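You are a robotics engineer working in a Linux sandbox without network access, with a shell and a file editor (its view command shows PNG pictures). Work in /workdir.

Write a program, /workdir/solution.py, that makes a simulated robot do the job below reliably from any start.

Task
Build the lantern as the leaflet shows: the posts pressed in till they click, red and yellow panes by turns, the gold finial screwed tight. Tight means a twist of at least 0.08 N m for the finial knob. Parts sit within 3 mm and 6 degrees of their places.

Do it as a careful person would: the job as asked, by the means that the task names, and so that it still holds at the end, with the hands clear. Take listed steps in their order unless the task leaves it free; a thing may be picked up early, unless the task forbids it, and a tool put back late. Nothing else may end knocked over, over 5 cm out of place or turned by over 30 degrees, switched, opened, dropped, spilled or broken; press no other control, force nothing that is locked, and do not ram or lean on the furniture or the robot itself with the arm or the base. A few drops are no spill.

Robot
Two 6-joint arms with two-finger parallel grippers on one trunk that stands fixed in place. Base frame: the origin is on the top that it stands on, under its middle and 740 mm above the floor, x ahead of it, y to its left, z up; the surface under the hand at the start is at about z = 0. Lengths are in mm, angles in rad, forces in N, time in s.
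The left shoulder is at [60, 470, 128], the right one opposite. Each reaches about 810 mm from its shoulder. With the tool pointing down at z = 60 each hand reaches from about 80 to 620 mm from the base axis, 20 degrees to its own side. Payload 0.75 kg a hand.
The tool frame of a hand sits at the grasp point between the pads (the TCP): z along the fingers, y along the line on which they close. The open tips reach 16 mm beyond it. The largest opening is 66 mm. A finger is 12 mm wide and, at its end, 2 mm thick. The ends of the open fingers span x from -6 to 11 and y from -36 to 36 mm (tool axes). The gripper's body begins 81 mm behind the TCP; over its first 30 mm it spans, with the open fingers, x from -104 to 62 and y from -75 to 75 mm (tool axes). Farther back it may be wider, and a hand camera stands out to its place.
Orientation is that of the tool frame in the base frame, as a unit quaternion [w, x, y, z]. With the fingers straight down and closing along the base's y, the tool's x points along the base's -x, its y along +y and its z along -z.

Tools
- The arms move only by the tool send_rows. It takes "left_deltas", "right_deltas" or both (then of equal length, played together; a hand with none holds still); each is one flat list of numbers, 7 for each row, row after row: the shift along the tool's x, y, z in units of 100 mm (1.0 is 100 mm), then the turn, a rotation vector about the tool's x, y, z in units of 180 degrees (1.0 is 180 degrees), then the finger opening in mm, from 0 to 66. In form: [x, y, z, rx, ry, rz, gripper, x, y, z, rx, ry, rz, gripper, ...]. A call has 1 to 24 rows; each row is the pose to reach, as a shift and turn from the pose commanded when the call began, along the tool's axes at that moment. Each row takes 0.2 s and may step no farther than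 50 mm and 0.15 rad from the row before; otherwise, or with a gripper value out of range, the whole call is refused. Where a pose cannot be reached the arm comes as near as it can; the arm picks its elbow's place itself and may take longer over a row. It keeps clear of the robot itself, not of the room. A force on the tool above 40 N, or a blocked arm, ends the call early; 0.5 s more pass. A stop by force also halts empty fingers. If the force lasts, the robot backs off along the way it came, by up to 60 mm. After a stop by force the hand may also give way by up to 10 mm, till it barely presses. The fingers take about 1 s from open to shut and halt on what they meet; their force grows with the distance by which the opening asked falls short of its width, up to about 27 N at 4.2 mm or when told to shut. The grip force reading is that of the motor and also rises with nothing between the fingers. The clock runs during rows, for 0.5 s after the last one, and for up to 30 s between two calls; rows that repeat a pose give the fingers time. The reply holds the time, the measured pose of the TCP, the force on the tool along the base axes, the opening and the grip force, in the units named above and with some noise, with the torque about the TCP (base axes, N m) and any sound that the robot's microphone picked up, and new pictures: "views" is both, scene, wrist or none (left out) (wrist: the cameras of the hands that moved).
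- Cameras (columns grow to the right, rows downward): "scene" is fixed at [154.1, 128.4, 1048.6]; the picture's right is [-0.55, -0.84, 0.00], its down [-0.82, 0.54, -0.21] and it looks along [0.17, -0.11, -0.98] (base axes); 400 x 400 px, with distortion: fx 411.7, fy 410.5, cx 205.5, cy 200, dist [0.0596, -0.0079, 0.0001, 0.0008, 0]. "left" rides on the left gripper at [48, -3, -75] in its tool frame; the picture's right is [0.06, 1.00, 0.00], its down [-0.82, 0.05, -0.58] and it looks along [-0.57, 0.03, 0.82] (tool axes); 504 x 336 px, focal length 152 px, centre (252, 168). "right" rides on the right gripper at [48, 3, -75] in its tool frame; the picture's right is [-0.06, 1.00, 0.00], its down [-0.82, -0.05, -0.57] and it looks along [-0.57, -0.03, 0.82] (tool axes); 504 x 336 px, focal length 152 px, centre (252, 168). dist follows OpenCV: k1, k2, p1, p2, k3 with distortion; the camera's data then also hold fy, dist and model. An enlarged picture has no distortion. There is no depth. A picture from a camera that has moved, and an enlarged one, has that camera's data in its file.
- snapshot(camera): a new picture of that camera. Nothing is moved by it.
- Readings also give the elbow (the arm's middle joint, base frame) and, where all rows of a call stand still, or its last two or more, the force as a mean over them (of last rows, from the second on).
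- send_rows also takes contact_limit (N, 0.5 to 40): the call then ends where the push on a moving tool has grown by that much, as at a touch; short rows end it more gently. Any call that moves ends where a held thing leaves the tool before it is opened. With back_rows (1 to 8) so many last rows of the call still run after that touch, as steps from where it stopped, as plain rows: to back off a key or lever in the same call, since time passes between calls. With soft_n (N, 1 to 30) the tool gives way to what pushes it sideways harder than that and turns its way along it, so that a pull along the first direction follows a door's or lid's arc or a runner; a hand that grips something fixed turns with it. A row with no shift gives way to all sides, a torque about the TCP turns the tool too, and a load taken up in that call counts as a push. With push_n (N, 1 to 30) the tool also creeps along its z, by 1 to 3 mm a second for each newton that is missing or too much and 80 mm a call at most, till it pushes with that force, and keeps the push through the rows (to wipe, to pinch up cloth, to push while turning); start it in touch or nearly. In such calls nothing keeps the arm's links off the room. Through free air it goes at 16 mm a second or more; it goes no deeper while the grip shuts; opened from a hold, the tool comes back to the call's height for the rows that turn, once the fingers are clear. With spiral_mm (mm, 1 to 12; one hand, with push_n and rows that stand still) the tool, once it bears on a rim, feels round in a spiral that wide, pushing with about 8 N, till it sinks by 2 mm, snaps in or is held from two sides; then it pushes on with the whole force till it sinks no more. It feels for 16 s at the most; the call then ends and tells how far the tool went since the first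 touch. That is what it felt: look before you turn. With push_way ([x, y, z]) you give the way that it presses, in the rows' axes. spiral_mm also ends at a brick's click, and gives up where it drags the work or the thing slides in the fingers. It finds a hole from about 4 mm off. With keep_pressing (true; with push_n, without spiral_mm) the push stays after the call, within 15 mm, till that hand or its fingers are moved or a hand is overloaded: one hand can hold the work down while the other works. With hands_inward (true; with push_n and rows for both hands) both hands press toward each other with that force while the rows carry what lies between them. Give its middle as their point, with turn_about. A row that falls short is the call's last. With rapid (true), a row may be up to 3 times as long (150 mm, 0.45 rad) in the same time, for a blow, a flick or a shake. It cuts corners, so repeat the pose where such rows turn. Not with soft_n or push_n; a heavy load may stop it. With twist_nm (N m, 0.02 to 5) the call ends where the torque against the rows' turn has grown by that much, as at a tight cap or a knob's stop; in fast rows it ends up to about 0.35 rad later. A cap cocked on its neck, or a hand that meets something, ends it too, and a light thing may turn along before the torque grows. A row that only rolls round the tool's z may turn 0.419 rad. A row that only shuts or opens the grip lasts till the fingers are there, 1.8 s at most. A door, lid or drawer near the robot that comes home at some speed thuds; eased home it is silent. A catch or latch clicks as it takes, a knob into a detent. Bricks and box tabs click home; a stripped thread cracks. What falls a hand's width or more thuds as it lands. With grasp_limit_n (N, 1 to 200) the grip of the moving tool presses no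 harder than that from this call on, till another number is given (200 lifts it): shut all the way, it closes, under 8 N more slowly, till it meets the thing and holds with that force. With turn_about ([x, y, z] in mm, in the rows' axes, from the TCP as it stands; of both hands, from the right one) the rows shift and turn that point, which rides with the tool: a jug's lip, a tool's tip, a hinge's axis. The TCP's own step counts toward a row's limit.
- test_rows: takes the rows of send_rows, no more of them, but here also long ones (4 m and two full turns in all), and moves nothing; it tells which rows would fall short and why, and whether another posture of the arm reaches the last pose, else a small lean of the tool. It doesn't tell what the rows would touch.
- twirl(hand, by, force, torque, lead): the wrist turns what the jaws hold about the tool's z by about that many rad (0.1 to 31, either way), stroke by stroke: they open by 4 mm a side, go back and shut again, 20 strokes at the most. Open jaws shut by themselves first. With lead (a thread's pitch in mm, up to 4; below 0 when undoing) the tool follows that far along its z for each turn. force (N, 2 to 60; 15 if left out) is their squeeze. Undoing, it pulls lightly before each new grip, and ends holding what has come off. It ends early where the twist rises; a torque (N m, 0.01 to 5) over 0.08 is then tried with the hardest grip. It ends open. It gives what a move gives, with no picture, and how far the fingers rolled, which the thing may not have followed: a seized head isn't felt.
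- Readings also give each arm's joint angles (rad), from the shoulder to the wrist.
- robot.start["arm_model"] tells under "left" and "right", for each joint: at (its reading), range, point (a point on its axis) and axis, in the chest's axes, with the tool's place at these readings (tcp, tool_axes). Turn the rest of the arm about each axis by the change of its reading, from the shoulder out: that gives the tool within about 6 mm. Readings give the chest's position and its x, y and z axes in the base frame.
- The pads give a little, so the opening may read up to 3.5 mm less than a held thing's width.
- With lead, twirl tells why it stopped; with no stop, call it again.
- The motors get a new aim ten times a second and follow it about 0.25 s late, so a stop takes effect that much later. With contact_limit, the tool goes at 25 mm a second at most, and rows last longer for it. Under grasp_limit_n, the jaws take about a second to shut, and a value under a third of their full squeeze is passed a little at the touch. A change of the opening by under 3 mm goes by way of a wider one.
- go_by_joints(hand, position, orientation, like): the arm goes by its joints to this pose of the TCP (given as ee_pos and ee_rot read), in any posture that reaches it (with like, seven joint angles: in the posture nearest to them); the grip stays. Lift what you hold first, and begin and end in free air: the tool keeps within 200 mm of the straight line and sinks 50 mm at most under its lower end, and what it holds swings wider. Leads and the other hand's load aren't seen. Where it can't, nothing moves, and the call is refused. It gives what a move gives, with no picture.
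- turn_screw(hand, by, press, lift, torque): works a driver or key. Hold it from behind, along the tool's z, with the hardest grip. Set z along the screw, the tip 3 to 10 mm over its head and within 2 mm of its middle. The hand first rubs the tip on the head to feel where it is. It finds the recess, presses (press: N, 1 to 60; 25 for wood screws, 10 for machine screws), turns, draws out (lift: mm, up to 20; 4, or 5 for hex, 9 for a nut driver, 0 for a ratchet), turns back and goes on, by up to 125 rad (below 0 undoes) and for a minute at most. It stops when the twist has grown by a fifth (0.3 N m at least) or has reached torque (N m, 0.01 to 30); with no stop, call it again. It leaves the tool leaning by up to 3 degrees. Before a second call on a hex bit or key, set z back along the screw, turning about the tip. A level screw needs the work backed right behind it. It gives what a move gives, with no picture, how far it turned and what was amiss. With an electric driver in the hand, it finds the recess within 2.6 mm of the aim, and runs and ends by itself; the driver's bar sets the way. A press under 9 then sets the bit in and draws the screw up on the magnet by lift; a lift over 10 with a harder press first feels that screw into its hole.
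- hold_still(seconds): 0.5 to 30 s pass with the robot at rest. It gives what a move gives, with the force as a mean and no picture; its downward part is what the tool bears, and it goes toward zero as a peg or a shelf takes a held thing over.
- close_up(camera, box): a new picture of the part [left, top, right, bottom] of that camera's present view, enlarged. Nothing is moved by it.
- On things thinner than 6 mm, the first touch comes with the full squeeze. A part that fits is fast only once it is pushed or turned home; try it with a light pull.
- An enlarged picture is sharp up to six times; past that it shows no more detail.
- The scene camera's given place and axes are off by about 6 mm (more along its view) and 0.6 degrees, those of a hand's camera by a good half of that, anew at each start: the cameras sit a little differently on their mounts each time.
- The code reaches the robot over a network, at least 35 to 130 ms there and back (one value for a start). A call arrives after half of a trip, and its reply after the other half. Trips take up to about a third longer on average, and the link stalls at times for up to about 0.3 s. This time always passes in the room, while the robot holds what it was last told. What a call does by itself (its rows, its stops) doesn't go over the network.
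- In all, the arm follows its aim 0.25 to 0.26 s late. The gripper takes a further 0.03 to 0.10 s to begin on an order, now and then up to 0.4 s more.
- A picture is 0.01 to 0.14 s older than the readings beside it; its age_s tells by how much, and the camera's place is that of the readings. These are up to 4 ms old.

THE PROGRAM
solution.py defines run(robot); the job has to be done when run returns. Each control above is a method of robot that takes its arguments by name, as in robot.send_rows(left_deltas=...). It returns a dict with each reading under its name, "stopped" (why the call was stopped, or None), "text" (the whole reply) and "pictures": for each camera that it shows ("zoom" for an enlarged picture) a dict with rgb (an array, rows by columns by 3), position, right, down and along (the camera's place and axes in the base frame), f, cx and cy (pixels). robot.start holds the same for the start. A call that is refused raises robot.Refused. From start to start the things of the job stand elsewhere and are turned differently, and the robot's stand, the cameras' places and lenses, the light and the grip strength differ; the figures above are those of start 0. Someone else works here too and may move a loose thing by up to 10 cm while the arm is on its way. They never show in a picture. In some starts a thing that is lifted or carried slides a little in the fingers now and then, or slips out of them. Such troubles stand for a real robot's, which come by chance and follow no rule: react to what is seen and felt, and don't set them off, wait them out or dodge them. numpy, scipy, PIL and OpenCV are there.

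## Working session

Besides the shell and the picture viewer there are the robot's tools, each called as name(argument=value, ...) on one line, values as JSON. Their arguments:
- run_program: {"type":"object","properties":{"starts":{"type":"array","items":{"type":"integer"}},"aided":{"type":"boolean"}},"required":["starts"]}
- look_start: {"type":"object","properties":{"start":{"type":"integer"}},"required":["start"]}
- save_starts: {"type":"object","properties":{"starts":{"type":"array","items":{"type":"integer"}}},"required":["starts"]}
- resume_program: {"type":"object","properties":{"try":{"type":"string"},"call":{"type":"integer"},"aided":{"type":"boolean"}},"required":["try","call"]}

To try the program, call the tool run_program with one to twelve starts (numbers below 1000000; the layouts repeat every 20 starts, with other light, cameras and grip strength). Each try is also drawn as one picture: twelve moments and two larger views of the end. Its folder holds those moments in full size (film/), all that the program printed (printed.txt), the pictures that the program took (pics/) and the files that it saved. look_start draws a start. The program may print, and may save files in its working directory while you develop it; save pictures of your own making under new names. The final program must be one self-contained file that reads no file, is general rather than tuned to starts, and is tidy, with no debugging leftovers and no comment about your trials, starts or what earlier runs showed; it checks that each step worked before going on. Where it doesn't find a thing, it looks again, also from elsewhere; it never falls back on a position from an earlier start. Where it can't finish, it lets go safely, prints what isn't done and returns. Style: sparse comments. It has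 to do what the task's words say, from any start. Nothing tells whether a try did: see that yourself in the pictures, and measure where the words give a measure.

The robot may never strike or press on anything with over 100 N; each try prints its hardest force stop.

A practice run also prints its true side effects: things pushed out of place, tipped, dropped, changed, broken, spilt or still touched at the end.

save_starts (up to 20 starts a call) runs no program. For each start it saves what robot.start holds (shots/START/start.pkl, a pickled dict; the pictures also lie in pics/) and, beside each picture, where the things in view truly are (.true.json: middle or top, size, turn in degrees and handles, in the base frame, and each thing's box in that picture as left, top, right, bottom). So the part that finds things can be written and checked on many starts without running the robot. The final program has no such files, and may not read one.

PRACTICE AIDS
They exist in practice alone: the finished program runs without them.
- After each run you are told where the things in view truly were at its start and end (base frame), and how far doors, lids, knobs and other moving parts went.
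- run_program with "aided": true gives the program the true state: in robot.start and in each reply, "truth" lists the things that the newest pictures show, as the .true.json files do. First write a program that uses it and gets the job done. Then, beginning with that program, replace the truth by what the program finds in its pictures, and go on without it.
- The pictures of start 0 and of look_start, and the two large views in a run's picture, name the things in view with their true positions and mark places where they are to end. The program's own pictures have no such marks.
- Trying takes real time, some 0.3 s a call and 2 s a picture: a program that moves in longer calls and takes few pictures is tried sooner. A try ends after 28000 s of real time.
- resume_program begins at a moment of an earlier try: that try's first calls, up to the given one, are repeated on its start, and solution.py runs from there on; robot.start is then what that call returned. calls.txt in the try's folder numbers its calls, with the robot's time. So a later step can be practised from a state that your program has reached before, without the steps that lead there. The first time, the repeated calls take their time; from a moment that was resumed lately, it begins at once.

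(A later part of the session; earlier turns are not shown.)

```bash
cd /workdir/dev && cat parts/60_job.py
```

```text
# ---------------------------------------------------------------- the job

ERROR_SPREAD = np.array([0.01, 0.01, 0.01, 0.05, 0.05, 0.05, 1.2, 0.6, 2, 0.01, 0.01, 0.01, 2, 2, 3])
TABLE_CORNERS = np.array([-50.0, -580.0]), np.array([780.0, 540.0])
LOOKOUTS = [(330, 110, 290, 0, 20), (440, 250, 270, -35, 5), (330, 340, 290, -10, 20),
            (170, 250, 290, 0, 0), (230, 150, 290, 40, 0)]
PARKING = np.array([290.0, 410.0, 290.0])
LEAST_SCORE = {PANE: 0.25, POST: 0.3, ROOF: 0.45, FRAME: 0.4, CANDLE: 0.45, FINIAL: 0.55}
TIGHT = 0.08
PECKS = [(0, 0)] + ring_of(1.0, 6) + ring_of(2.0, 10)


class Seat:
    """Where a part goes: a pose on the part that carries it, or on the table.

    sort: whether the part just rests there, clicks in, or is set on a stud
    aside: how far out along the seat's x the part comes in from
    """

    def __init__(self, carrier, T, sort="rest", aside=0.0):
        self.carrier, self.local, self.sort, self.aside = carrier, T, sort, aside

    @property
    def T(self):
        return self.carrier.T @ self.local if self.carrier else self.local

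    def approach(self, kind):
        return self.T[:3, 0] * self.aside + UP * (kind.entry + 20)


class Job:
    def __init__(self, robot):
        self.arms = [Arm(robot, hand) for hand in ("left", "right")]
        self.things, self.decoys = [], []
        self.clutter = np.zeros((0, 5))
        self.base = self.busy = None
        self.floor = 175.0

    def all(self, kind, placed=False):
        return [thing for thing in self.things if thing.kind is kind and thing.placed == placed]

    # ------------------------------------------------------------ moving

    def solids(self, without=None):
        return np.vstack([FIXTURES, self.clutter] + [t.solids() for t in self.things if t is not without])

    def room(self, arm, gap=None):
        return Room(arm, self.solids(arm.load), arm.gap if gap is None else gap, arm.load is not None)

    def travel(self, arm, goal, grip=None):
        if self.busy not in (None, arm):
            self.park(self.busy)
        self.busy = arm
        q = arm.reach(goal) if goal.ndim == 2 else goal
        if q is None:
            raise Trouble(f"out of the {arm.hand} arm's reach")
        room = self.room(arm, max(grip or 0, arm.gap))
        if room.clearance(arm.tool(q)) < 0:
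            raise Trouble(f"no room for the {arm.hand} hand")
        arm.follow(arm.spaced(room.way(q, self.floor), 40), grip)
        arm.fix_aim()

    def travel_to_best(self, arm, tools, cost, grip=None):
        """Goes to the cheapest of these tool poses that is free and within reach."""
        cost = cost + arm.strain(tools)
        room = self.room(arm, max(grip or 0, arm.gap))
        for k in np.argsort(cost)[:np.isfinite(cost).sum()]:
            q = arm.reach(tools[k]) if room.clearance(tools[k]) > 16 else None
            if q is not None:
                return self.travel(arm, q, grip)
        raise Trouble(f"the {arm.hand} hand finds no place to go")

    def park(self, arm, grip=None):
        self.travel(arm, pointing(PARKING * (1, arm.side, 1), -arm.side * 0.3), grip)
        self.busy = None

    def overlook(self, arm, middle, height, turn=0.0):
        """Goes to where the camera has a good view of this point."""
        views = np.array([(lean, aside) for lean in range(0, 50, 10) for aside in range(-60, 61, 30)]) * DEG
        tools = [pointing(middle, arm.heading(middle) + aside, lean) for lean, aside in views]
        tools = np.array([T @ pose((8, 0, (height - middle[2]) / T[2, 2])) for T in tools])
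        self.travel_to_best(arm, tools, 2 * views[:, 0] ** 2 + 2 * (views[:, 1] - turn) ** 2, FULL_OPEN)

    def rise(self, arm, by):
        """Straight up, as far as the arm reaches."""
        for share in (1, 0.7, 0.4):
            T = raised(arm.tool(), by * share)
            if arm.reach(T, arm.q) is not None:
                return arm.glide(T, 10)

    # ------------------------------------------------------------ calibrating

    def find_fingers(self, arm):
        """Sees where the camera sits against the fingers."""
        starts = [pose((x, y, z)) for x in (-5, 0, 5) for y in (-4, 0, 4) for z in (-8, 0, 8)]
        for x, y in (PARKING[:2], (250, 150), (180, 300), (330, 250)):
            self.travel(arm, pointing((x, arm.side * y, 290), -arm.side * 0.3), 44)
            view = arm.look(apply(arm.tool(), [(0, y, z) for y in (-42, 42) for z in (-5, 30)]))
            view.T, view.covered = arm.mount, 0 * view.covered
            edges = finger_edges(arm.gap)
            fit = best_fit([(view, lambda eye: edges)], np.eye(4), (6, 6, 8, 1e-4, 1e-4, 1e-4), 4, starts)
            if fit.share > 0.7:
                arm.lens = inv(fit.T) @ arm.mount
                arm.error[6:9] = gap_between(arm.mount, arm.lens)[:3]
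                return
        raise Trouble(f"cannot make out the {arm.hand} fingers")

    def sight_base(self, view, around, reach):
        fit = best_fit([(view, base_edges)], spot_base(view, around, reach), (20, 20, 20, 0.1, 0.1, 0.1), 7)
        return fit if fit.share > 0.7 and fit.seen > 150 else None

    def find_base(self, arm):
        for x, y in ((300, -40), (400, -40), (200, -40), (300, -170), (300, 100)):
            middle = np.array([x, y, BASE_TOP])
            self.overlook(arm, middle + (30, 0, 0), 260)
            fit = self.sight_base(arm.look(middle + hexagon(200)), middle, 140)
            if fit:
                return np.r_[fit.T[:2, 3], BASE_TOP]
        raise Trouble("the base is not to be seen")

    def study_base(self, arm, middle):
        """Sights the base from many sides, to calibrate the arm and to learn the table's colour."""
        sightings, colours = [], []
        for turn, lean, aside in ((0, 0, 0), (85, 0, 0), (30, 22, 30), (0, 40, 0), (-30, 22, -30),
                                  (-85, 0, 0), (-140, -12, 0), (10, 15, 0)):
            heading = arm.heading(middle)
            for more in (0, 8, 16, 24):
                T = pointing(middle, heading + turn * arm.side * DEG, lean * DEG)
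                T[:3, :3] = rot(polar(-more * DEG, heading + np.pi / 2)) @ T[:3, :3]
                q = arm.reach(T @ pose((8, aside, (215 - middle[2]) / T[2, 2])))
                if q is not None:
                    break
            else:
                continue
            self.travel(arm, q, FULL_OPEN)
            view = arm.look(Thing(BASE, pose(middle)).points(15))
            fit = self.sight_base(view, middle, 60)
            if fit:
                sightings.append((view, inv(view.T) @ fit.T))
                ring = apply(fit.T, rings(115, 40, -BASE_TOP))
                colours += list(view.sample(log_colours(view), view.pixels(ring)[None])[0][view.shows(ring)])
        if len(sightings) < 4:
            raise Trouble(f"the {arm.hand} camera does not see the base")
        arm.table = np.median(colours, 0)
        self.calibrate(arm, sightings)

    def calibrate(self, arm, sightings):
        """Fits the joints' offsets and the camera's mount so that all sightings of the base agree."""
        mean = np.r_[np.zeros(6), gap_between(arm.mount, arm.lens)[:3], np.zeros(6)]
        known = self.base is not None
        start = self.base.T if known else sightings[0][0].T @ sightings[0][1]
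        start = np.array([*start[:2, 3], yaw_of(start)])

        def misses(x):
            error, (bx, by, yaw) = mean + x[:15] * ERROR_SPREAD, start + x[15:] * (not known)
            out = [x[:15], x[15:] * 1e-3]
            for view, seen in sightings:
                T = arm.camera(view.q, error) @ seen
                T = T @ flat(0, 0, 0, -SIXTH * round((yaw_of(T) - yaw) / SIXTH))
                out.append(gap_between(flat(bx, by, BASE_TOP, yaw), T) / (0.3, 0.3, 0.5, 0.003, 0.003, 0.002))
            return np.concatenate(out)

        x = least_squares(misses, np.zeros(18), loss="soft_l1", f_scale=2).x
        arm.error = mean + x[:15] * ERROR_SPREAD
        tips = pose(PADS)
        arm.lens = tips @ pose(R=arm.mount[:3, :3] @ rot(arm.error[9:12]) @ arm.lens[:3, :3].T) @ inv(tips) @ arm.lens
        if not known:
            bx, by, yaw = start + x[15:]
            self.base = Thing(BASE, flat(bx, by, BASE_TOP, yaw))
            self.things.append(self.base)

    # ------------------------------------------------------------ finding the parts

    def look_around(self, arm, shift=(0, 0, 0)):
        views = []
        for x, y, z, heading, lean in LOOKOUTS:
            T = pointing(np.add((x, arm.side * y, z), shift), arm.side * heading * DEG, lean * DEG)
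            if arm.reach(T) is not None and self.room(arm, FULL_OPEN).clearance(T) > 10:
                self.travel(arm, T, FULL_OPEN)
                views.append(arm.look())
        return views

    def get_ready(self):
        for arm in self.arms:
            self.park(arm, 44)
        views, middle = [], None
        for arm in self.arms[::-1]:
            self.find_fingers(arm)
            middle = self.find_base(arm) if middle is None else middle
            self.study_base(arm, middle)
            views += self.look_around(arm)
        for shift in ((60, 0, -20), (-40, -50, 0), None):
            missing = self.take_stock(views)
            if missing is None:
                self.floor = 80.0
                return
            if shift is None:
                raise Trouble(f"the {missing.name} is not to be seen")
            views += [view for arm in self.arms for view in self.look_around(arm, shift)]

    def take_stock(self, views):
        """Finds all parts and obstacles in these views; gives the kind that it misses, if any."""
        survey, found = Survey(views, *TABLE_CORNERS), [self.base]
        survey.discount(found)
        panes = [Thing(PANE, flat(x, y, PANE.rest), "red" if y > 0 else "yellow") for x, y in PANE_SOCKETS]
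        posts = [Thing(POST, flat(x, y, POST.rest)) for x, y in POST_SOCKETS]
        for group, stand, span in ((panes, [Thing(RACK)], 180), (posts, [Thing(HOLDER)], 90),
                                   ([Thing(ROOF)], [], 30), ([Thing(FRAME)], [], 30),
                                   ([Thing(CANDLE)], [], 0), ([Thing(FINIAL)], [], 0)):
            score, T = survey.find(group, span * DEG)
            if score < LEAST_SCORE[group[0].kind]:
                return group[0].kind
            for thing in group if stand else []:
                thing.seat = Seat(stand[0], thing.T)
            for thing in group + stand:
                thing.T = T @ thing.T
            survey.discount(group + stand)
            found += group + stand
        self.things = found
        self.clutter = survey.clutter(np.vstack([FIXTURES[1:]] + [thing.solids() for thing in found]))
        under_hands = norm(abs(self.clutter[:, :2]) - PARKING[:2]) < 150
        self.clutter[under_hands, 4] = np.minimum(self.clutter[under_hands, 4], PARKING[2] - 70)
        return None

    def search_for(self, arm, thing):
        """Looks for a part that is not where it was: nearby first, then all over."""
        kind, middle = thing.kind, thing.T[:3, 3] * (1, 1, 0)
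        stand = [thing.carrier] if thing.carrier else []
        group = [t for t in self.things if t is thing or t.carrier in stand]
        span = 30 * DEG if len(group) > 2 or kind in (FRAME, ROOF) else 0
        layout = [Thing(kind, pose(-middle) @ t.T, t.tint) for t in group]
        views = []
        for wide in (False, True):
            if wide:
                views += [view for each in self.arms for view in self.look_around(each)]
            for turn in () if wide else (-50, 0, 50):
                self.overlook(arm, middle, 260, turn * DEG)
                views.append(arm.look())
            survey = Survey(views, *(TABLE_CORNERS if wide else (middle - 230, middle + 230)))
            survey.discount([t for t in self.things + self.decoys if t not in group + stand])
            score, T = survey.find(layout, span)
            if score > LEAST_SCORE[kind]:
                for t in group + stand:
                    t.T = T @ pose(-middle) @ t.T
                return
        raise Trouble(f"the {kind.name} is not to be seen")
```

```bash
cd /workdir/dev && cat parts/70_handle.py
```

```text
    # ------------------------------------------------------------ looking at a part

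    def clear_of(self, view, thing):
        """The view with all that stands before the thing marked as covered."""
        def in_the_way(other):
            nearer = norm(other.T[:2, 3] - view.T[:2, 3]) < norm(thing.T[:2, 3] - view.T[:2, 3])
            higher = other.T[2, 3] + other.kind.height > thing.T[2, 3] + 15
            return other is not thing and higher and (nearer or thing.kind.height < 20)

        return view.without(filter(in_the_way, self.things))

    def sight(self, arm, thing, reach):
        """A fit of a part that stands within `reach` of where it was."""
        view = self.clear_of(arm.look(thing.points(reach + 6)), thing)
        away = thing.T[:3, 3] - view.T[:3, 3]
        heading = np.arctan2(away[1], away[0])
        doubt = np.array([reach, reach, 1.5, 0.005, 0.005, reach / 60 if thing.kind.folds < 12 else 1e-3])
        if thing.kind.folds < 12:
            starts = [pose(polar(reach * (k < 4), heading + k * np.pi / 2)) @ thing.T @ flat(0, 0, 0, a * reach * DEG)
                      for k in range(5) for a in (-1, 0, 1)]
        else:
            starts = [pose(polar(d * reach, heading)) @ thing.T for d in (-1, -0.5, 0.5, 1)]
        return best_fit([(view, thing.edges)], thing.T, doubt, reach, starts)

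    def is_gone(self, arm, thing):
        """True if the part's place is in view and the part is not just there."""
        fit = self.sight(arm, thing, 3)
        return fit.seen > 30 and fit.share < 0.5

    def sight_lantern(self, arm, reach):
        """A fit of the base, helped by the tops of the posts that stand in it."""
        posts = self.all(POST, True)
        view = arm.look(np.vstack([thing.points(reach + 6) for thing in [self.base, *posts]]))
        sights = [(self.clear_of(view, self.base), base_edges)]
        if posts:
            crown = crown_edges([inv(self.base.T) @ post.T for post in posts])
            sights.append((view.without([arm.load] if arm.load else []), crown))
        starts = [self.base.T @ pose(shift) for shift in ring_of(reach, 6, 0)] if reach > 3 else []
        return best_fit(sights, self.base.T, (reach, reach, 0.8, 0.004, 0.004, reach / 150), max(reach, 2.5), starts)

    def sight_carrier(self, arm, carrier, reach):
        """Where the base or a built-in part is, as seen from here; None if it is not seen well."""
        for reach in (reach, 9):
            fit = self.sight_lantern(arm, reach) if carrier is self.base else self.sight(arm, carrier, reach)
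            if fit.share > 0.55 and fit.good > 15:
                return fit.T
        return None

    def check_carrier(self, arm, carrier, turn=0):
        """Looks where the part that is to carry the next one stands."""
        height = max([235] + [t.T[2, 3] + t.kind.height + 90 for t in self.things if t.seat and t.T[2, 3] > 100])
        for turn in (turn, turn - 45, turn + 45):
            self.overlook(arm, carrier.T[:3, 3], height, turn * DEG)
            T = self.sight_carrier(arm, carrier, 5)
            if T is not None:
                return self.move_carrier(carrier, T)
        raise Trouble(f"the {carrier.kind.name} is not where it was")

    def move_carrier(self, carrier, T):
        """Takes note that the carrier is seen at T; gives the change, tilt and height included."""
        level, back = flat(*T[:2, 3], carrier.T[2, 3], yaw_of(T)), inv(carrier.T)
        for thing in self.things:
            if thing.rests_on(carrier):
                thing.T = level @ back @ thing.T
        carrier.T = level
        return T @ back

    def fit_load(self, arm, sights, hold, turns, give):
        """The best fit of the load: as it is thought to sit, or slid and turned from `hold`."""
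        pads = arm.tool() @ pose(PADS)
        guesses = [arm.held()] + [raised(pads @ step((0, 0, 0, 0, a * DEG, 0)) @ pose(-PADS) @ hold, -slide)
                                  for slide in np.arange(-2.5, 28, 2.5) for a in turns]
        fits = []
        for k, guess in enumerate(guesses):
            lever = carried(inv(guess) @ pads) * give
            fit = Fit(sights, guess, lever @ lever.T + np.diag([0, 0, 1.0, 0, 0, 0]), 2)
            fit.surprise += (k > 0) * (2 + 0.03 * fit.seen)
            fits.append(fit)
        return best_of(fits)

    def sight_load(self, arm, jolted):
        """Sees how the part sits in the fingers: it may slide down, and a touch may turn it."""
        thing = arm.load
        thing.T = arm.held()
        sights = [(self.clear_of(arm.look(thing.points(16)), thing), thing.edges)]
        for turns in ([0], range(-8, 9, 2), range(-21, 22, 3))[jolted:]:
            fit = self.fit_load(arm, sights, arm.first_hold, turns, (1.2, 0.7, 0.8, 0.012, 0.03, 0.012))
            if fit.share > 0.6:
                break
        if fit.share > 0.5:
            arm.hold = inv(arm.tool()) @ fit.T

    def sight_slide(self, arm):
        """Sees whether the part has slid further; a busy background does not mislead this."""
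        thing = arm.load
        thing.T = arm.held()
        sights = [(self.clear_of(arm.look(thing.points(16)), thing), thing.edges)]
        fit = self.fit_load(arm, sights, arm.hold, [0], (0.15, 0.1, 0.1, 1e-3, 2e-3, 1e-3))
        slide = (thing.T - fit.T)[2, 3]
        if fit.share > 0.55 and slide > 1.5:
            arm.hold = inv(arm.tool()) @ raised(thing.T, -slide)

    def show_against_table(self, arm, toward):
        """Carries the load to where the camera sees it against bare table."""
        here = raised(arm.tool(), self.floor + 10 - self.room(arm).lowest(arm.tool()))
        spots = table_grid(toward - 300, toward + 300, 25).reshape(-1, 3) + UP * here[2, 3]
        turns = [wrap(arm.heading(spot) - arm.heading(here[:3, 3])) for spot in spots]
        tools = np.array([pose(spot, rot(UP * turn) @ here[:3, :3]) for spot, turn in zip(spots, turns)])
        eyes = apply_all(tools, [arm.lens[:3, 3]])
        rays = apply_all(tools, apply(arm.hold, np.outer((0, 0.4, 0.7), UP * arm.load.kind.height))) - eyes
        behind = (eyes - rays * eyes[..., 2:] / rays[..., 2:])[..., None, :2]
        solids = self.solids(arm.load)[1:]
        bare = (norm(behind - solids[:, :2]) - solids[:, 2]).min((1, 2))
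        detour = norm(spots - here[:3, 3]) + norm(spots - toward)
        self.travel_to_best(arm, tools, np.maximum(45 - bare, 0) / 6 + detour / 100)

    # ------------------------------------------------------------ picking

    def best_turn(self, arm, room, T, turns, grip, approach):
        """Of the part's like poses T @ turn, the one that suits the arm best, and its cost."""
        tools = np.array([pose(approach * share) @ T @ turns @ grip for share in (0, 0.5, 1)])
        cost = arm.strain(tools).mean(0)
        open_ = np.isfinite(cost)
        if open_.any():
            clear = room.clearance(tools[:, open_]).min(0)
            cost[open_] += np.where(clear > 1, np.maximum(12 - clear, 0) ** 2 / 30, np.inf)
        for k in np.argsort(cost)[:3]:
            if np.isfinite(cost[k]) and all(arm.reach(tool) is not None for tool in tools[::2, k]):
                return T @ turns[k], cost[k]
        return T, np.inf

    def plan(self, things, seat, failed=()):
        """The cheapest way to bring one of these things to the seat: cost, arm, thing, its pose, grip.

        A way costs more for each time that it has failed.
        """
        kind, best = things[0].kind, (np.inf, None, None, None, None)
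        for arm in self.arms:
            for thing in sorted(things, key=lambda t: norm(t.T[:3, 3] - arm.shoulder))[:2]:
                taking, putting = (Room(arm, self.solids(thing), gap) for gap in (kind.opening, kind.width + 12))
                for grip, cost in kind.grips:
                    cost += 1.5 * sum(a is arm and t is thing and g is grip for a, t, g in failed)
                    if cost < best[0]:
                        T, more = self.best_turn(arm, taking, thing.T, kind.turns, grip, UP * (kind.brink + 20))
                        cost += more
                    if cost < best[0]:
                        cost += self.best_turn(arm, putting, seat.T, kind.turns, grip, 1.3 * seat.approach(kind))[1]
                    if cost < best[0]:
                        best = cost, arm, thing, T, grip
        return best

    def locate(self, arm, thing, reach):
        """Where to grip the part, as seen from here, or None. A pane is taken upright, as its slot runs."""
        if thing.carrier:
            before, T = thing.T, self.sight_carrier(arm, thing.carrier, reach)
            if T is not None:
                change = self.move_carrier(thing.carrier, T)
                if thing.kind is PANE:
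                    return change @ before
            elif self.is_gone(arm, thing.carrier):
                return None
        fit = self.sight(arm, thing, reach)
        if fit.share < 0.5 or fit.good < 15:
            return None
        thing.T = fit.T
        return fit.T

    def take(self, arm, thing, grip):
        """Goes down on the part, looking at it on the way, grips it and lifts it; False if that fails."""
        kind = thing.kind
        self.travel(arm, raised(thing.T @ grip, kind.brink + 20), kind.opening)
        for reach, height in ((6, kind.brink), (2.5, 0)):
            P = self.locate(arm, thing, reach)
            if P is None:
                return False
            path = arm.line(raised(P @ grip, height), 10)
            arm.follow(path, **({} if height else {"contact_limit": 25}))
        arm.settle(path[-1], PADS, 0.9, 4)
        arm.set_grip(0, grasp_limit_n=200)
        if not arm.grips(kind):
            return False
        between_pads = gap_between(arm.tool(), P @ grip) * (1, 0, 1, 0, 1, 0)
        arm.hold = arm.first_hold = step(between_pads) @ inv(grip)
        arm.load, thing.sunk = thing, -np.inf
        thing.T = P = flat(*P[:3, 3], yaw_of(P))
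        thing.seat = thing.seat or Seat(None, P)
        if not self.draw_out(arm, thing.seat, P):
            arm.load, thing.T = None, P
        return arm.load is thing

    def fetch(self, things, seat):
        """Picks up one of these like parts, so that it can be put into the seat; gives the arm."""
        tried = []
        for attempt in range(6):
            _, arm, thing, T, grip = self.plan(things, seat, tried[1:])
            if arm is None:
                raise Trouble(f"no arm can bring the {things[0].kind.name} to its place")
            thing.T = T
            tried.append((arm, thing, grip))
            try:
                if self.take(arm, thing, grip):
                    return arm
            except Trouble:
                self.recover(arm, thing)
                continue
            arm.set_grip(thing.kind.opening)
            self.rise(arm, 50)
            if attempt == 2 and thing.kind in (CANDLE, FINIAL):
                self.decoys.append(Thing(thing.kind, thing.T))
            self.search_for(arm, thing)
        raise Trouble(f"cannot get hold of the {things[0].kind.name}")

    # ------------------------------------------------------------ putting in

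    def draw_out(self, arm, seat, P):
        """Takes the load from its pose P in the seat to where the seat is approached from.

        If a light carrier clings to the load, both are set down again, and the answer is False.
        """
        approach, start = seat.approach(arm.load.kind), arm.tool()
        over = raised(P, approach[2]) @ inv(arm.hold)
        arm.glide(over, 7)
        if seat.carrier and seat.carrier.kind in (RACK, HOLDER, ROOF) and self.is_gone(arm, seat.carrier):
            arm.glide(start, 4)
            if arm.tool()[2, 3] < start[2, 3] + 3:
                return False
            arm.glide(over, 7)
        if seat.aside:
            arm.glide(pose(approach) @ P @ inv(arm.hold), 5)
        return True

    def line_up(self, arm, seat, again):
        """Brings the load over the seat, and gives its pose in the seat as seen from there."""
        kind, approach = arm.load.kind, seat.approach(arm.load.kind)
        if again or kind in (PANE, FINIAL):
            self.show_against_table(arm, seat.T[:3, 3])
        self.sight_load(arm, again)
        room = Room(arm, self.solids(arm.load), kind.width + 12)
        P, cost = self.best_turn(arm, room, seat.T, kind.turns, inv(arm.hold), approach)
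        if not np.isfinite(cost):
            raise Trouble(f"the {kind.name} does not reach its place as it is held")
        self.travel(arm, pose(approach) @ P @ inv(arm.hold))
        if seat.carrier and kind not in (FRAME, ROOF):
            T = self.sight_carrier(arm, seat.carrier, 2)
            if T is None:
                raise Trouble(f"the {seat.carrier.kind.name} is not where it was")
            P = self.move_carrier(seat.carrier, T) @ P
        self.sight_slide(arm)
        if seat.aside:
            arm.glide(raised(P, kind.entry + 8) @ inv(arm.hold), 4)
        return P

    def peck(self, arm, touch):
        """Hovers just over the pose of first touch, then dips by the shoulder; tells how far it sank."""
        q = arm.line(touch @ inv(arm.hold), 50)[-1]
        rise = np.eye(6)[1] / arm.jacobian(q, touch[:3, 3])[2, 1]
        arm.glide(arm.tool(q + 5 * rise), 4)
        arm.settle(q + (arm.held()[2, 3] - touch[2, 3]) * rise, arm.hold[:3, 3], 0.6, 3)
        dip = (arm.held()[2, 3] - touch[2, 3] + 6) * rise
        arm.follow([arm.q - dip * k / 3 for k in (1, 2, 3)])
        return touch[2, 3] - arm.held()[2, 3]

    def feel_in(self, arm, seat, P, offsets):
        """Pecks about P till the load sinks in; gives the pose at which it did, or None.

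        A stud takes the finial only a little way, so its top is felt first, well off the middle.
        """
        touch, stud = raised(P, arm.load.kind.entry), seat.sort == "stud"
        rim = self.peck(arm, pose(6.5 * arm.tool()[:3, 1]) @ touch) if stud else 1
        for x, y in offsets:
            sunk = self.peck(arm, pose((x, y, 0)) @ touch)
            if sunk > rim + 2:
                return pose((x / 2, y / 2, 0)) @ P
            if sunk < -4 or norm((arm.held() - touch)[:2, 3] - (x, y)) > 5:
                break
            rim = min(rim, sunk) if stud else rim
        return None

    def press_home(self, arm, seat, P):
        """Presses the load down to P; tells whether it got there."""
        for force in {"click": (1, 4, 9, 15), "rest": (1, 3), "stud": (0.5,)}[seat.sort]:
            arm.press(P @ inv(arm.hold), arm.hold[:3, 3], force)
            short = arm.held()[2, 3] - P[2, 3]
            home = "snap" in arm.heard if seat.sort == "click" else short < 1.8 or seat.sort == "stud"
            if home or short < -3:
                break
        arm.relax()
        return short > -3.5 and (home or short < 1)

    def fit_in(self, arm, seat):
        """Puts the load into the seat and lets go of it."""
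        thing = arm.load
        for attempt, offsets in enumerate((PECKS[:7], PECKS, PECKS)):
            P, arm.heard = self.line_up(arm, seat, attempt > 0), ""
            found = self.feel_in(arm, seat, P, offsets)
            if found is not None and self.press_home(arm, seat, found):
                return self.let_go(arm, seat, P)
            if not self.draw_out(arm, seat, P):
                return self.let_go(arm, seat, P)
        raise Trouble(f"the {thing.kind.name} does not go into its place")

    def let_go(self, arm, seat, P):
        thing, arm.load = arm.load, None
        turn = max(thing.kind.turns, key=lambda turn: np.trace((inv(seat.T @ turn) @ P)[:3, :3]))
        thing.T, thing.seat = seat.T @ turn, seat if seat.carrier else None
        thing.sunk = thing.kind.entry if thing.kind is PANE else -np.inf
        arm.set_grip(thing.kind.width + 14)
        self.rise(arm, thing.kind.brink + 5)

    def sight_seated(self, arm, thing):
        """How far a part's middle is seen from where it belongs, along its own axes; None if it is not seen."""
        view = self.clear_of(arm.look(thing.points(12)), thing)
        lean = 0.04 if thing.kind is PANE else 0.01
        starts = [raised(thing.T, dz) @ step((0, 0, 0, 0, a * lean, 0)) for dz in (0, 6) for a in (-1.6, -0.8, 0, 0.8, 1.6)]
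        fit = best_fit([(view, thing.edges)], thing.T, (0.8, 0.8, 3, 0.01, lean, 0.01), 3, starts)
        middle = UP * thing.kind.height / 2
        return apply(inv(thing.T) @ fit.T, middle) - middle if fit.share > 0.45 else None

    def confirm(self, arm, thing):
        """Makes sure that the part has stayed in its seat."""
        if thing.seat.sort != "rest":
            return
        for turn in (None, 0, 50):
            if turn is not None:
                self.check_carrier(arm, self.base, turn)
            off = self.sight_seated(arm, thing)
            if off is not None and off[2] < 4:
                return
        raise Trouble(f"the {thing.kind.name} is not in its place")

    def install(self, things, seat):
        """Takes one of these like parts, puts it into the seat, and gives it."""
        for attempt in range(4):
            if attempt or things[0].kind in (FRAME, ROOF, FINIAL):
                self.check_carrier(self.plan(things, seat)[1] or self.nearest_arm(seat.T), seat.carrier)
            arm = self.fetch(things, seat)
            thing = arm.load
            try:
                self.fit_in(arm, seat)
                self.confirm(arm, thing)
                thing.placed = True
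                return thing
            except Trouble:
                self.recover(arm, thing)
        raise Trouble(f"the {things[0].kind.name} does not go into its place")

    def recover(self, arm, thing):
        """Puts the load back where it came from, or looks for it if it is lost."""
        arm.fix_aim()
        if arm.load:
            arm.set_grip(0)
            if arm.grips(thing.kind):
                self.rise(arm, 25)
                return self.fit_in(arm, thing.seat)
            thing.T = arm.held()
        arm.load = thing.seat = None
        thing.T = flat(*thing.T[:2, 3], thing.kind.rest, yaw_of(thing.T))
        arm.set_grip(thing.kind.opening)
        self.rise(arm, 50)
        self.search_for(arm, thing)

    def set_down(self, arm):
        """Stands the load, if there is one, on bare table."""
        if not arm.load:
            return
        here, solids = arm.held(), self.solids(arm.load)[1:]
        spots = table_grid(here[:3, 3] - 350, here[:3, 3] + 350, 25).reshape(-1, 3)
        bare = (norm(spots[:, None, :2] - solids[:, :2]) - solids[:, 2]).min(1)
        spots = spots[(bare > 45 + norm(arm.load.kind.balls[:, :2]).max()) & (spots[:, 0] > 100) & (abs(spots[:, 1]) < 420)]
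        tools = np.array([flat(x, y, 40, yaw_of(here) + wrap(arm.heading((x, y)) - arm.heading(here[:3, 3])))
                          @ inv(arm.hold) for x, y, _ in spots])
        self.travel_to_best(arm, tools, norm(spots - here[:3, 3]) / 100)
        self.sight_slide(arm)
        seat = Seat(None, flat(*arm.held()[:2, 3], 0, yaw_of(arm.held())))
        arm.glide(seat.T @ inv(arm.hold), 5, contact_limit=20)
        self.let_go(arm, seat, seat.T)

    def nearest_arm(self, T):
        return min(self.arms, key=lambda arm: norm(T[:3, 3] - arm.shoulder))
```

```bash
cd /workdir/dev && cat parts/50_spot.py && sed -n 1,400p parts/30_shapes.py
```

```text
# ---------------------------------------------------------------- spotting

LEAFLET_SLOPE = 1.8


def spot_base(view, around, reach):
    """The best guess at the base, from the dark hexagon of its slots."""
    pitch = 1.5
    g = np.arange(-reach - 85, reach + 85, pitch)
    grid = around + np.stack([*np.meshgrid(g, g), np.zeros((len(g), len(g)))], -1)
    image = view.sample(np.log(view.rgb[..., 0].astype(np.float32) + 20), view.pixels(grid), 4.5)
    image = cv2.morphologyEx(image, cv2.MORPH_BLACKHAT, np.ones((9, 9), np.uint8))
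    image = cv2.GaussianBlur(np.minimum(image, 0.6), (0, 0), 1.2)
    found = []
    for scale in (0.94, 1, 1.06):
        for yaw in np.arange(0, SIXTH, 3 * DEG):
            mask = np.zeros((111, 111), np.float32)
            corners = apply(flat(55, 55, 0, yaw), hexagon(HOLE_RING * scale / pitch))[:, :2]
            cv2.polylines(mask, [corners.round().astype(np.int32)], True, 1, 3)
            match = cv2.matchTemplate(image, cv2.GaussianBlur(mask, (0, 0), 1.2), cv2.TM_CCOEFF_NORMED)
            _, score, _, (i, j) = cv2.minMaxLoc(match)
            found.append((score, scale, yaw, i, j))
    _, scale, yaw, i, j = max(found)
    eye = view.T[:3, 3]
    return flat(*(eye + (grid[j + 55, i + 55] - eye) / scale), yaw)


def ramp(x, zero, one):
    return np.clip((x - zero) / (one - zero), 0, 1)


def log_colours(view):
    return np.log(cv2.GaussianBlur(view.rgb.astype(np.float32), (0, 0), 0.8) + 12)


def tints(view):
    """How much each pixel looks like each material, judged against the table's colour."""
    colours = log_colours(view) - view.table
    light = colours[..., 1]
    red, yellow = colours[..., 0] - light, light - colours[..., 2]
    return {"brown": ramp(red, 0.05, 0.15) * ramp(red, 0.75, 0.55) * ramp(light, -0.3, -0.7) * ramp(yellow, 0.45, 0.3),
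            "red": ramp(red, 0.4, 0.65),
            "yellow": ramp(yellow, 0.36, 0.55) * ramp(red, 0.6, 0.4),
            "cream": ramp(np.hypot(red - 0.07, yellow - 0.145), 0.065, 0.035) * ramp(light, -0.9, -0.6),
            "table": ramp(np.hypot(red, yellow), 0.05, 0.025) * ramp(light, -1.3, -0.9)}


def table_grid(low, high, pitch):
    x, y = np.meshgrid(*(np.arange(a, b, pitch) for a, b in zip(low[:2], high[:2])))
    return np.stack([x, y, 0 * x], -1)


class Survey:
    """Several views of a stretch of the table, in which parts are found by colour and shape."""

    def __init__(self, views, low, high):
        self.views, self.low, self.high = views, low, high
        self.tints = [tints(view) for view in views]

    def discount(self, things):
        self.views = [view.without(things) for view in self.views]

    def seen(self, P, tint):
        """For each view: whether it shows these points, and how much they have the tint."""
        uvs = [view.pixels(P) for view in self.views]
        return (np.array([view.sample(255 - view.covered, uv) == 255 for view, uv in zip(self.views, uvs)]),
                np.array([view.sample(maps[tint], uv) for view, maps, uv in zip(self.views, self.tints, uvs)]))

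    def layer(self, P, tint):
        shown, values = self.seen(P, tint)
        weights = shown / (1 + (norm(P - [[[view.T[:3, 3]]] for view in self.views]) / 450) ** 4)
        return ((weights * values).sum(0) / (weights.sum(0) + 0.1)).astype(np.float32)

    def find(self, group, span):
        """The score and the pose, turned by up to `span`, at which these things show best."""
        marks = {}
        for thing in group:
            inside, around = (apply(thing.T, points) for points in thing.kind.marks)
            sets = [(thing.tint, inside, 1), (thing.tint, around, -1)]
            if thing.kind in (CANDLE, FINIAL):
                sets = [(thing.tint, inside, 0.7), (thing.tint, around, -0.7), ("table", around * (1, 1, 0), 0.3)]
            for tint, points, weight in sets:
                for x, y, z in points:
                    marks.setdefault((tint, 5 * round(z / 5)), []).append((x, y, weight / len(points) / len(group)))
        marks = {key: np.array(mark) for key, mark in marks.items()}
        turns = np.arange(-span, span + 1e-6, 7.5 * DEG)
        T = self.match(marks, self.low, self.high, 5.0, turns)[1]
        margin = 15 + max(norm(mark[:, :2]).max() for mark in marks.values())
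        turns = yaw_of(T) + np.arange(-6, 6.1, 1.5) * DEG * (span > 0)
        return self.match(marks, T[:3, 3] - margin, T[:3, 3] + margin, 1.5, np.unique(turns))

    def match(self, marks, low, high, pitch, turns):
        grid = table_grid(low, high, pitch)
        layers = {(tint, z): self.layer(grid + UP * z, tint) for tint, z in marks}
        half = int(max(norm(mark[:, :2]).max() for mark in marks.values()) / pitch) + 1
        found = []
        for turn in turns:
            score = 0
            for key, mark in marks.items():
                cells = (apply(flat(0, 0, 0, turn), mark)[:, :2] / pitch).round().astype(int) + half
                kernel = np.zeros((2 * half + 1,) * 2, np.float32)
                np.add.at(kernel, (cells[:, 1], cells[:, 0]), mark[:, 2])
                score = score + cv2.filter2D(layers[key], -1, kernel, borderType=cv2.BORDER_CONSTANT)
            _, top, _, (i, j) = cv2.minMaxLoc(cv2.GaussianBlur(score, (0, 0), 2.2 / pitch))
            found.append((top, flat(*grid[j, i], turn)))
        return max(found, key=lambda match: match[0])

    def clutter(self, known, pitch=16.0):
        """Upright cylinders over all that is neither bare table nor among the known ones."""
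        grid = table_grid(self.low, self.high, pitch)
        solid = (norm(grid[..., None, :2] - known[:, :2]) > known[:, 2] + 25).all(-1)
        heights = np.zeros(solid.shape)
        for z in range(0, 300, 20):
            shown, table = self.seen(grid + UP * z, "table")
            solid &= shown.any(0) & ((shown * table).max(0) < 0.7)
            if z == 0:
                solid = binary_opening(solid, np.ones((2, 2)))
            heights[solid] = z + 25
        depth = pitch * maximum_filter1d(np.cumsum(heights > 0, axis=1), 7, axis=0)
        heights = np.minimum(heights, 70 + LEAFLET_SLOPE * depth)
        cells = grid[heights > 0]
        return np.c_[cells[:, :2], np.full(len(cells), 0.8 * pitch), cells[:, 2], heights[heights > 0]]


# ---------------------------------------------------------------- shapes

BASE_TOP = 30.0
HOLE_RING = 68.0
SLOT_RING = HOLE_RING * np.cos(SIXTH / 2)


def rectangle(half_x, half_y, z=0.0):
    return np.array([(half_x, half_y, z), (-half_x, half_y, z),
                     (-half_x, -half_y, z), (half_x, -half_y, z)])


def hole_place(k):
    return flat(*polar(HOLE_RING, k * SIXTH), k * SIXTH)


def slot_place(k):
    return flat(*polar(SLOT_RING, (k + 0.5) * SIXTH), (k + 0.5) * SIXTH)


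BASE_EDGES = np.vstack(
    [arc(hole_place(k)[:3, 3], 4.3, REDDER, 12) for k in range(6)]
    + [outline(apply(slot_place(k), rectangle(2.8, 25.45)), REDDER) for k in range(6)]
    + [arc(np.zeros(3), 19.7, ANY, 24), outline(hexagon(88), ANY, 6, 3)])


def base_edges(eye):
    return BASE_EDGES


def finger_edges(gap):
    corners = np.array([(11.29, 10.02, 0), (7.78, 1.62, 18.39), (8.23, -0.07, 17.25),
                        (-1.68, -0.15, 17.16), (-8.11, 1.67, 0)]) + (0, gap / 2, 0)
    sides = [(0, (0, 1, 0)), (2, (0, -1, 0)), (3, (-1, -1, 0))]
    return np.vstack([segment(corners[i] * flip, corners[i + 1] * flip, out * flip, BRIGHTER, 1.5)
                      for i, out in sides for flip in (np.ones(3), np.array([1, -1, 1]))])


def post_edges(eye):
    near = np.arctan2(eye[1], eye[0])
    return np.vstack([flanks(eye, (7.33, 28), (7.33, 116), ANY, 5),
                      flanks(eye, (7.33, 122), (7.33, 133), ANY, 3),
                      arc((0, 0, 11), 7.33, ANY, 11, near, 1.2),
                      arc((0, 0, 26.7), 7.33, DARKER, 11, near, 1.2),
                      arc((0, 0, 120.8), 7.33, DARKER, 9, near, 1.2),
                      arc((0, 0, 133), 7.33, ANY, 16, near, 2.4),
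                      arc((0, 0, 133), 3.7, LESS_GOLD, 6, near, 1.2),
                      flanks(eye, (3.7, 133), (3.7, 138.3), LESS_GOLD, 1.5),
                      flanks(eye, (3.7, 138.3), (1.25, 145.5), LESS_GOLD, 1.5),
                      arc((0, 0, 145.5), 1.25, LESS_GOLD, 3, near + np.pi, 1.0)])


def crown_edges(places):
    """The shape made by the tops of posts that stand at these places."""
    def edges(eye):
        tops = np.vstack([moved(T, post_edges(apply(inv(T), eye))) for T in places])
        return tops[tops[:, 2] > 105]
    return edges


def pane_edges(eye):
    ends = [segment((-2.5, y, z), (2.5, y, z), out, rise, 0.6, 0.6) for y in (-25, 25)
            for z, out, rise in ((132, (0, y, 0), ANY), (2.7, -UP, GREYER)) if z > 99 or y * eye[1] > 625]
    return np.vstack([prism(eye, rectangle(2.5, 25, 2.7), 129.3, GREYER, 3), *ends])


def candle_edges(eye):
    near = np.arctan2(eye[1], eye[0])
    return np.vstack([flanks(eye, (19.1, 3), (19.1, 54), ANY, 4), arc((0, 0, 54.6), 19, ANY, 14, near, 1.6),
                      arc((0, 0, 56), 16.6, ANY, 24), arc((0, 0, 0), 19.1, ANY, 12, near, 1.0),
                      lathe(eye, [(4.1, 59), (0.85, 71)], GREYER, 2.5)])


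FRAME_EDGES = np.vstack([outline(hexagon(89.6, 14), ANY, 6, 3), outline(hexagon(52, 14), ANY, 5, 3)]
                        + [arc(polar(HOLE_RING, k * SIXTH, 14), 4.85, ANY, 10) for k in range(6)])


def frame_edges(eye):
    return FRAME_EDGES


ROOF_EDGES = np.vstack(
    [outline(hexagon(84.3, 12.5), GREYER, 5, 4), outline(hexagon(16.1, 59.7), ANY, 4, 2)]
    + [moved(flat(0, 0, 0, k * SIXTH), segment((r0, y, z0), (r1, y, z1), (0, y, 0), LESS_GREEN, 7, 3))
       for k in range(6) for y in (-1.05, 1.05)
       for r0, z0, r1, z1 in ((84.3, 13, 45.2, 22.1), (45.2, 22.1, 16.5, 40.4))])


def roof_edges(eye):
    sight = eye - ROOF_EDGES[:, :3]
    share = np.clip(-(ROOF_EDGES[:, :2] * sight[:, :2]).sum(1) / norm(sight[:, :2]) ** 2, 0, 1)
    nearest = ROOF_EDGES[:, :3] + share[:, None] * sight
    hidden = (share > 0) & (norm(nearest[:, :2]) < np.interp(nearest[:, 2], (22, 40, 66, 67), (45, 18, 18, -1)))
    return ROOF_EDGES[~hidden | (ROOF_EDGES[:, 2] > 59)]


def finial_edges(eye):
    profile = [(11.5, 0), (11.5, 10), (10.8, 10.5), (13.4, 14), (13.4, 26), (6, 32.5), (7, 36.5), (2, 43)]
    return lathe(eye, profile, LESS_BRASS, 2.0)


def ring_of(radius, n, *rest):
    return [(*polar(radius, 2 * np.pi * k / n)[:2], *rest) for k in range(n)]


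def rings(radius, n, *heights):
    return [point for z in heights for point in ring_of(radius, n, z)]


def hex_rings(*sizes):
    """Points along hexagons given as (radius, z)."""
    return [a + (b - a) * s for size in sizes for s in (0, 0.25, 0.5, 0.75)
            for a, b in zip(hexagon(*size), np.roll(hexagon(*size), 1, 0))]


def grasps(point, heading, leans, best=5):
    """Tool poses in a part's frame, the pads on `point`, each with what speaks against it."""
    return [(pointing(point, heading, lean * DEG) @ pose(-PADS), ((lean - best) / 22) ** 2) for lean in leans]


class Kind:
    """What is known of a sort of part.

    solids: upright cylinders (x, y, radius, bottom, top) that fill it
    folds: the number of turns about its axis that leave it the same
    marks: points that have its tint, and points around it that have not
    rest: its height as laid out
    width, opening: the fingers' gap on it, and around it
    brink: how far over their grip the fingers just clear it
    entry: how far it goes into its seat from the first touch
    """

    def __init__(self, name, edges, solids, folds, tint=None, marks=(), rest=0.0,
                 grips=(), width=0, opening=0, brink=0, entry=0):
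        self.name, self.edges, self.folds, self.tint, self.marks, self.rest = name, edges, folds, tint, marks, rest
        self.grips, self.width, self.opening, self.brink, self.entry = grips, width, opening, brink, entry
        self.solids = np.array(solids, float)
        self.height = self.solids[:, 4].max()
        self.turns = np.array([flat(0, 0, 0, 2 * np.pi * k / folds) for k in range(folds)])
        balls = []
        for x, y, r, low, high in solids:
            inset = min(r, (high - low) / 2)
            n = 1 + int(np.ceil((high - low - 2 * inset) / max(r, 12)))
            balls += [(x, y, z, r) for z in np.linspace(low + inset, high - inset, n)]
        self.balls = np.array(balls)
        self.hulls = [np.array([polar(r * 1.04, a, z) + (x, y, 0) for z in (low, high)
                                for a in np.arange(12) * np.pi / 6]) for x, y, r, low, high in solids]


def board(name, half_x, half_y, sockets):
    """A wooden stand with these edges of sockets in its top."""
    def edges(eye):
        return np.vstack([prism(eye, rectangle(half_x, half_y), 17, GREYER, 5), *sockets])

    return Kind(name, edges, [(x, y, 24, 0, 17) for x in np.linspace(17 - half_x, half_x - 17, 5)
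                              for y in np.linspace(17 - half_y, half_y - 17, 5)], 2)


POST_SOCKETS = [(x, y) for x in (-26, 26) for y in (-52, 0, 52)]
PANE_SOCKETS = [(x, y) for x in (-45, 0, 45) for y in (-40, 40)]
BASE = Kind("base", base_edges, [(0, 0, 90, -BASE_TOP, 0)], 6, rest=BASE_TOP)
HOLDER = board("post holder", 47.4, 74.9, [arc((x, y, 17), 4.7, BRIGHTER, 12) for x, y in POST_SOCKETS])
RACK = board("pane rack", 64.9, 79.9,
             [outline(rectangle(3, 26.1, 17) + (x, y, 0), BRIGHTER, 5) for x, y in PANE_SOCKETS])
CANDLE = Kind("candle", candle_edges, [(0, 0, 19, 0, 56), (0, 0, 4.5, 56, 72)], 24,
              "cream", (rings(12, 8, 10, 30, 50), rings(32, 12, 10, 50)),
              grips=grasps((0, 0, 32), 0, range(0, 50, 7)), width=38, opening=58, brink=50, entry=12)
POST = Kind("post", post_edges, [(0, 0, 4, 0, 10), (0, 0, 7.5, 10, 134), (0, 0, 4, 134, 146)], 24,
            "brown", (rings(0, 1, 39, 69, 99, 124), rings(18, 8, 69, 124)), rest=6,
            grips=grasps((0, 0, 108), 0, range(12, 45, 6)), width=15, opening=30, brink=50, entry=11)
PANE = Kind("pane", pane_edges, [(0, y, 3.2, 0, 132) for y in np.linspace(-22, 22, 7)], 2,
            None, ([(0, y, z) for y in (-20, 0, 20) for z in (25, 75, 125)],
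                   [(0, y, z) for y in (-31, 31) for z in (25, 75, 125)]
                   + [(x, y, z) for y in (-15, 15) for x, z in ((-12, 125), (0, 145), (12, 125))]), rest=5,
            grips=grasps((0, 0, 112), np.pi / 2, range(0, 40, 7), 14), width=5, opening=30, brink=34, entry=12)
FRAME = Kind("frame", frame_edges, ring_of(69, 18, 18, 0, 14), 6,
             "brown", (hex_rings((58, 15), (84, 15)), hex_rings((36, 5), (102, 5))),
             grips=[grip for turn in (-1, 1) for grip in
                    grasps(polar(61.5, SIXTH / 2, 10.5), (0.5 + 1.5 * turn) * SIXTH, range(0, 30, 7))],
             width=33, opening=52, brink=22, entry=13)
ROOF = Kind("roof", roof_edges, ring_of(66, 18, 16, 0, 18) + [(0, 0, 50, 0, 26), (0, 0, 30, 20, 38),
                                                              (0, 0, 16, 35, 60), (0, 0, 3, 60, 70)], 6,
            "red", (hex_rings((40, 25), (79, 10)), hex_rings((91, 10))),
            grips=grasps((0, 0, 52), 0, range(0, 36, 7)), width=28, opening=48, brink=34, entry=9)
FINIAL = Kind("finial", finial_edges, [(0, 0, 13.5, 0, 43)], 24,
              "yellow", (rings(7, 6, 5, 15, 25), rings(26, 12, 5, 25)),
              grips=grasps((0, 0, 18), 0, range(0, 50, 7)), width=27, opening=48, brink=39, entry=10)


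class Thing:
    def __init__(self, kind, T=None, tint=None):
        self.kind, self.tint = kind, tint or kind.tint
        self.T = pose(UP * kind.rest) if T is None else T
        self.seat, self.placed = None, False
        self.sunk = 12.0 if kind is PANE else -np.inf

    @property
    def carrier(self):
        return self.seat and self.seat.carrier

    def rests_on(self, other):
        return self.carrier is not None and (self.carrier is other or self.carrier.rests_on(other))

    def edges(self, eye):
        edges = self.kind.edges(eye)
        return edges[edges[:, 2] > self.sunk]

    def points(self, grow=0.0):
        P = np.vstack(self.kind.hulls)
        return apply(self.T, P + grow * np.sign(P - P.mean(0)))

    def middle(self):
        return apply(self.T, UP * self.kind.height / 2)

    def solids(self):
        S = self.kind.solids
        return np.c_[apply(self.T, S[:, :3] * (1, 1, 0))[:, :2], S[:, 2], S[:, 3:] + self.T[2, 3]]
```

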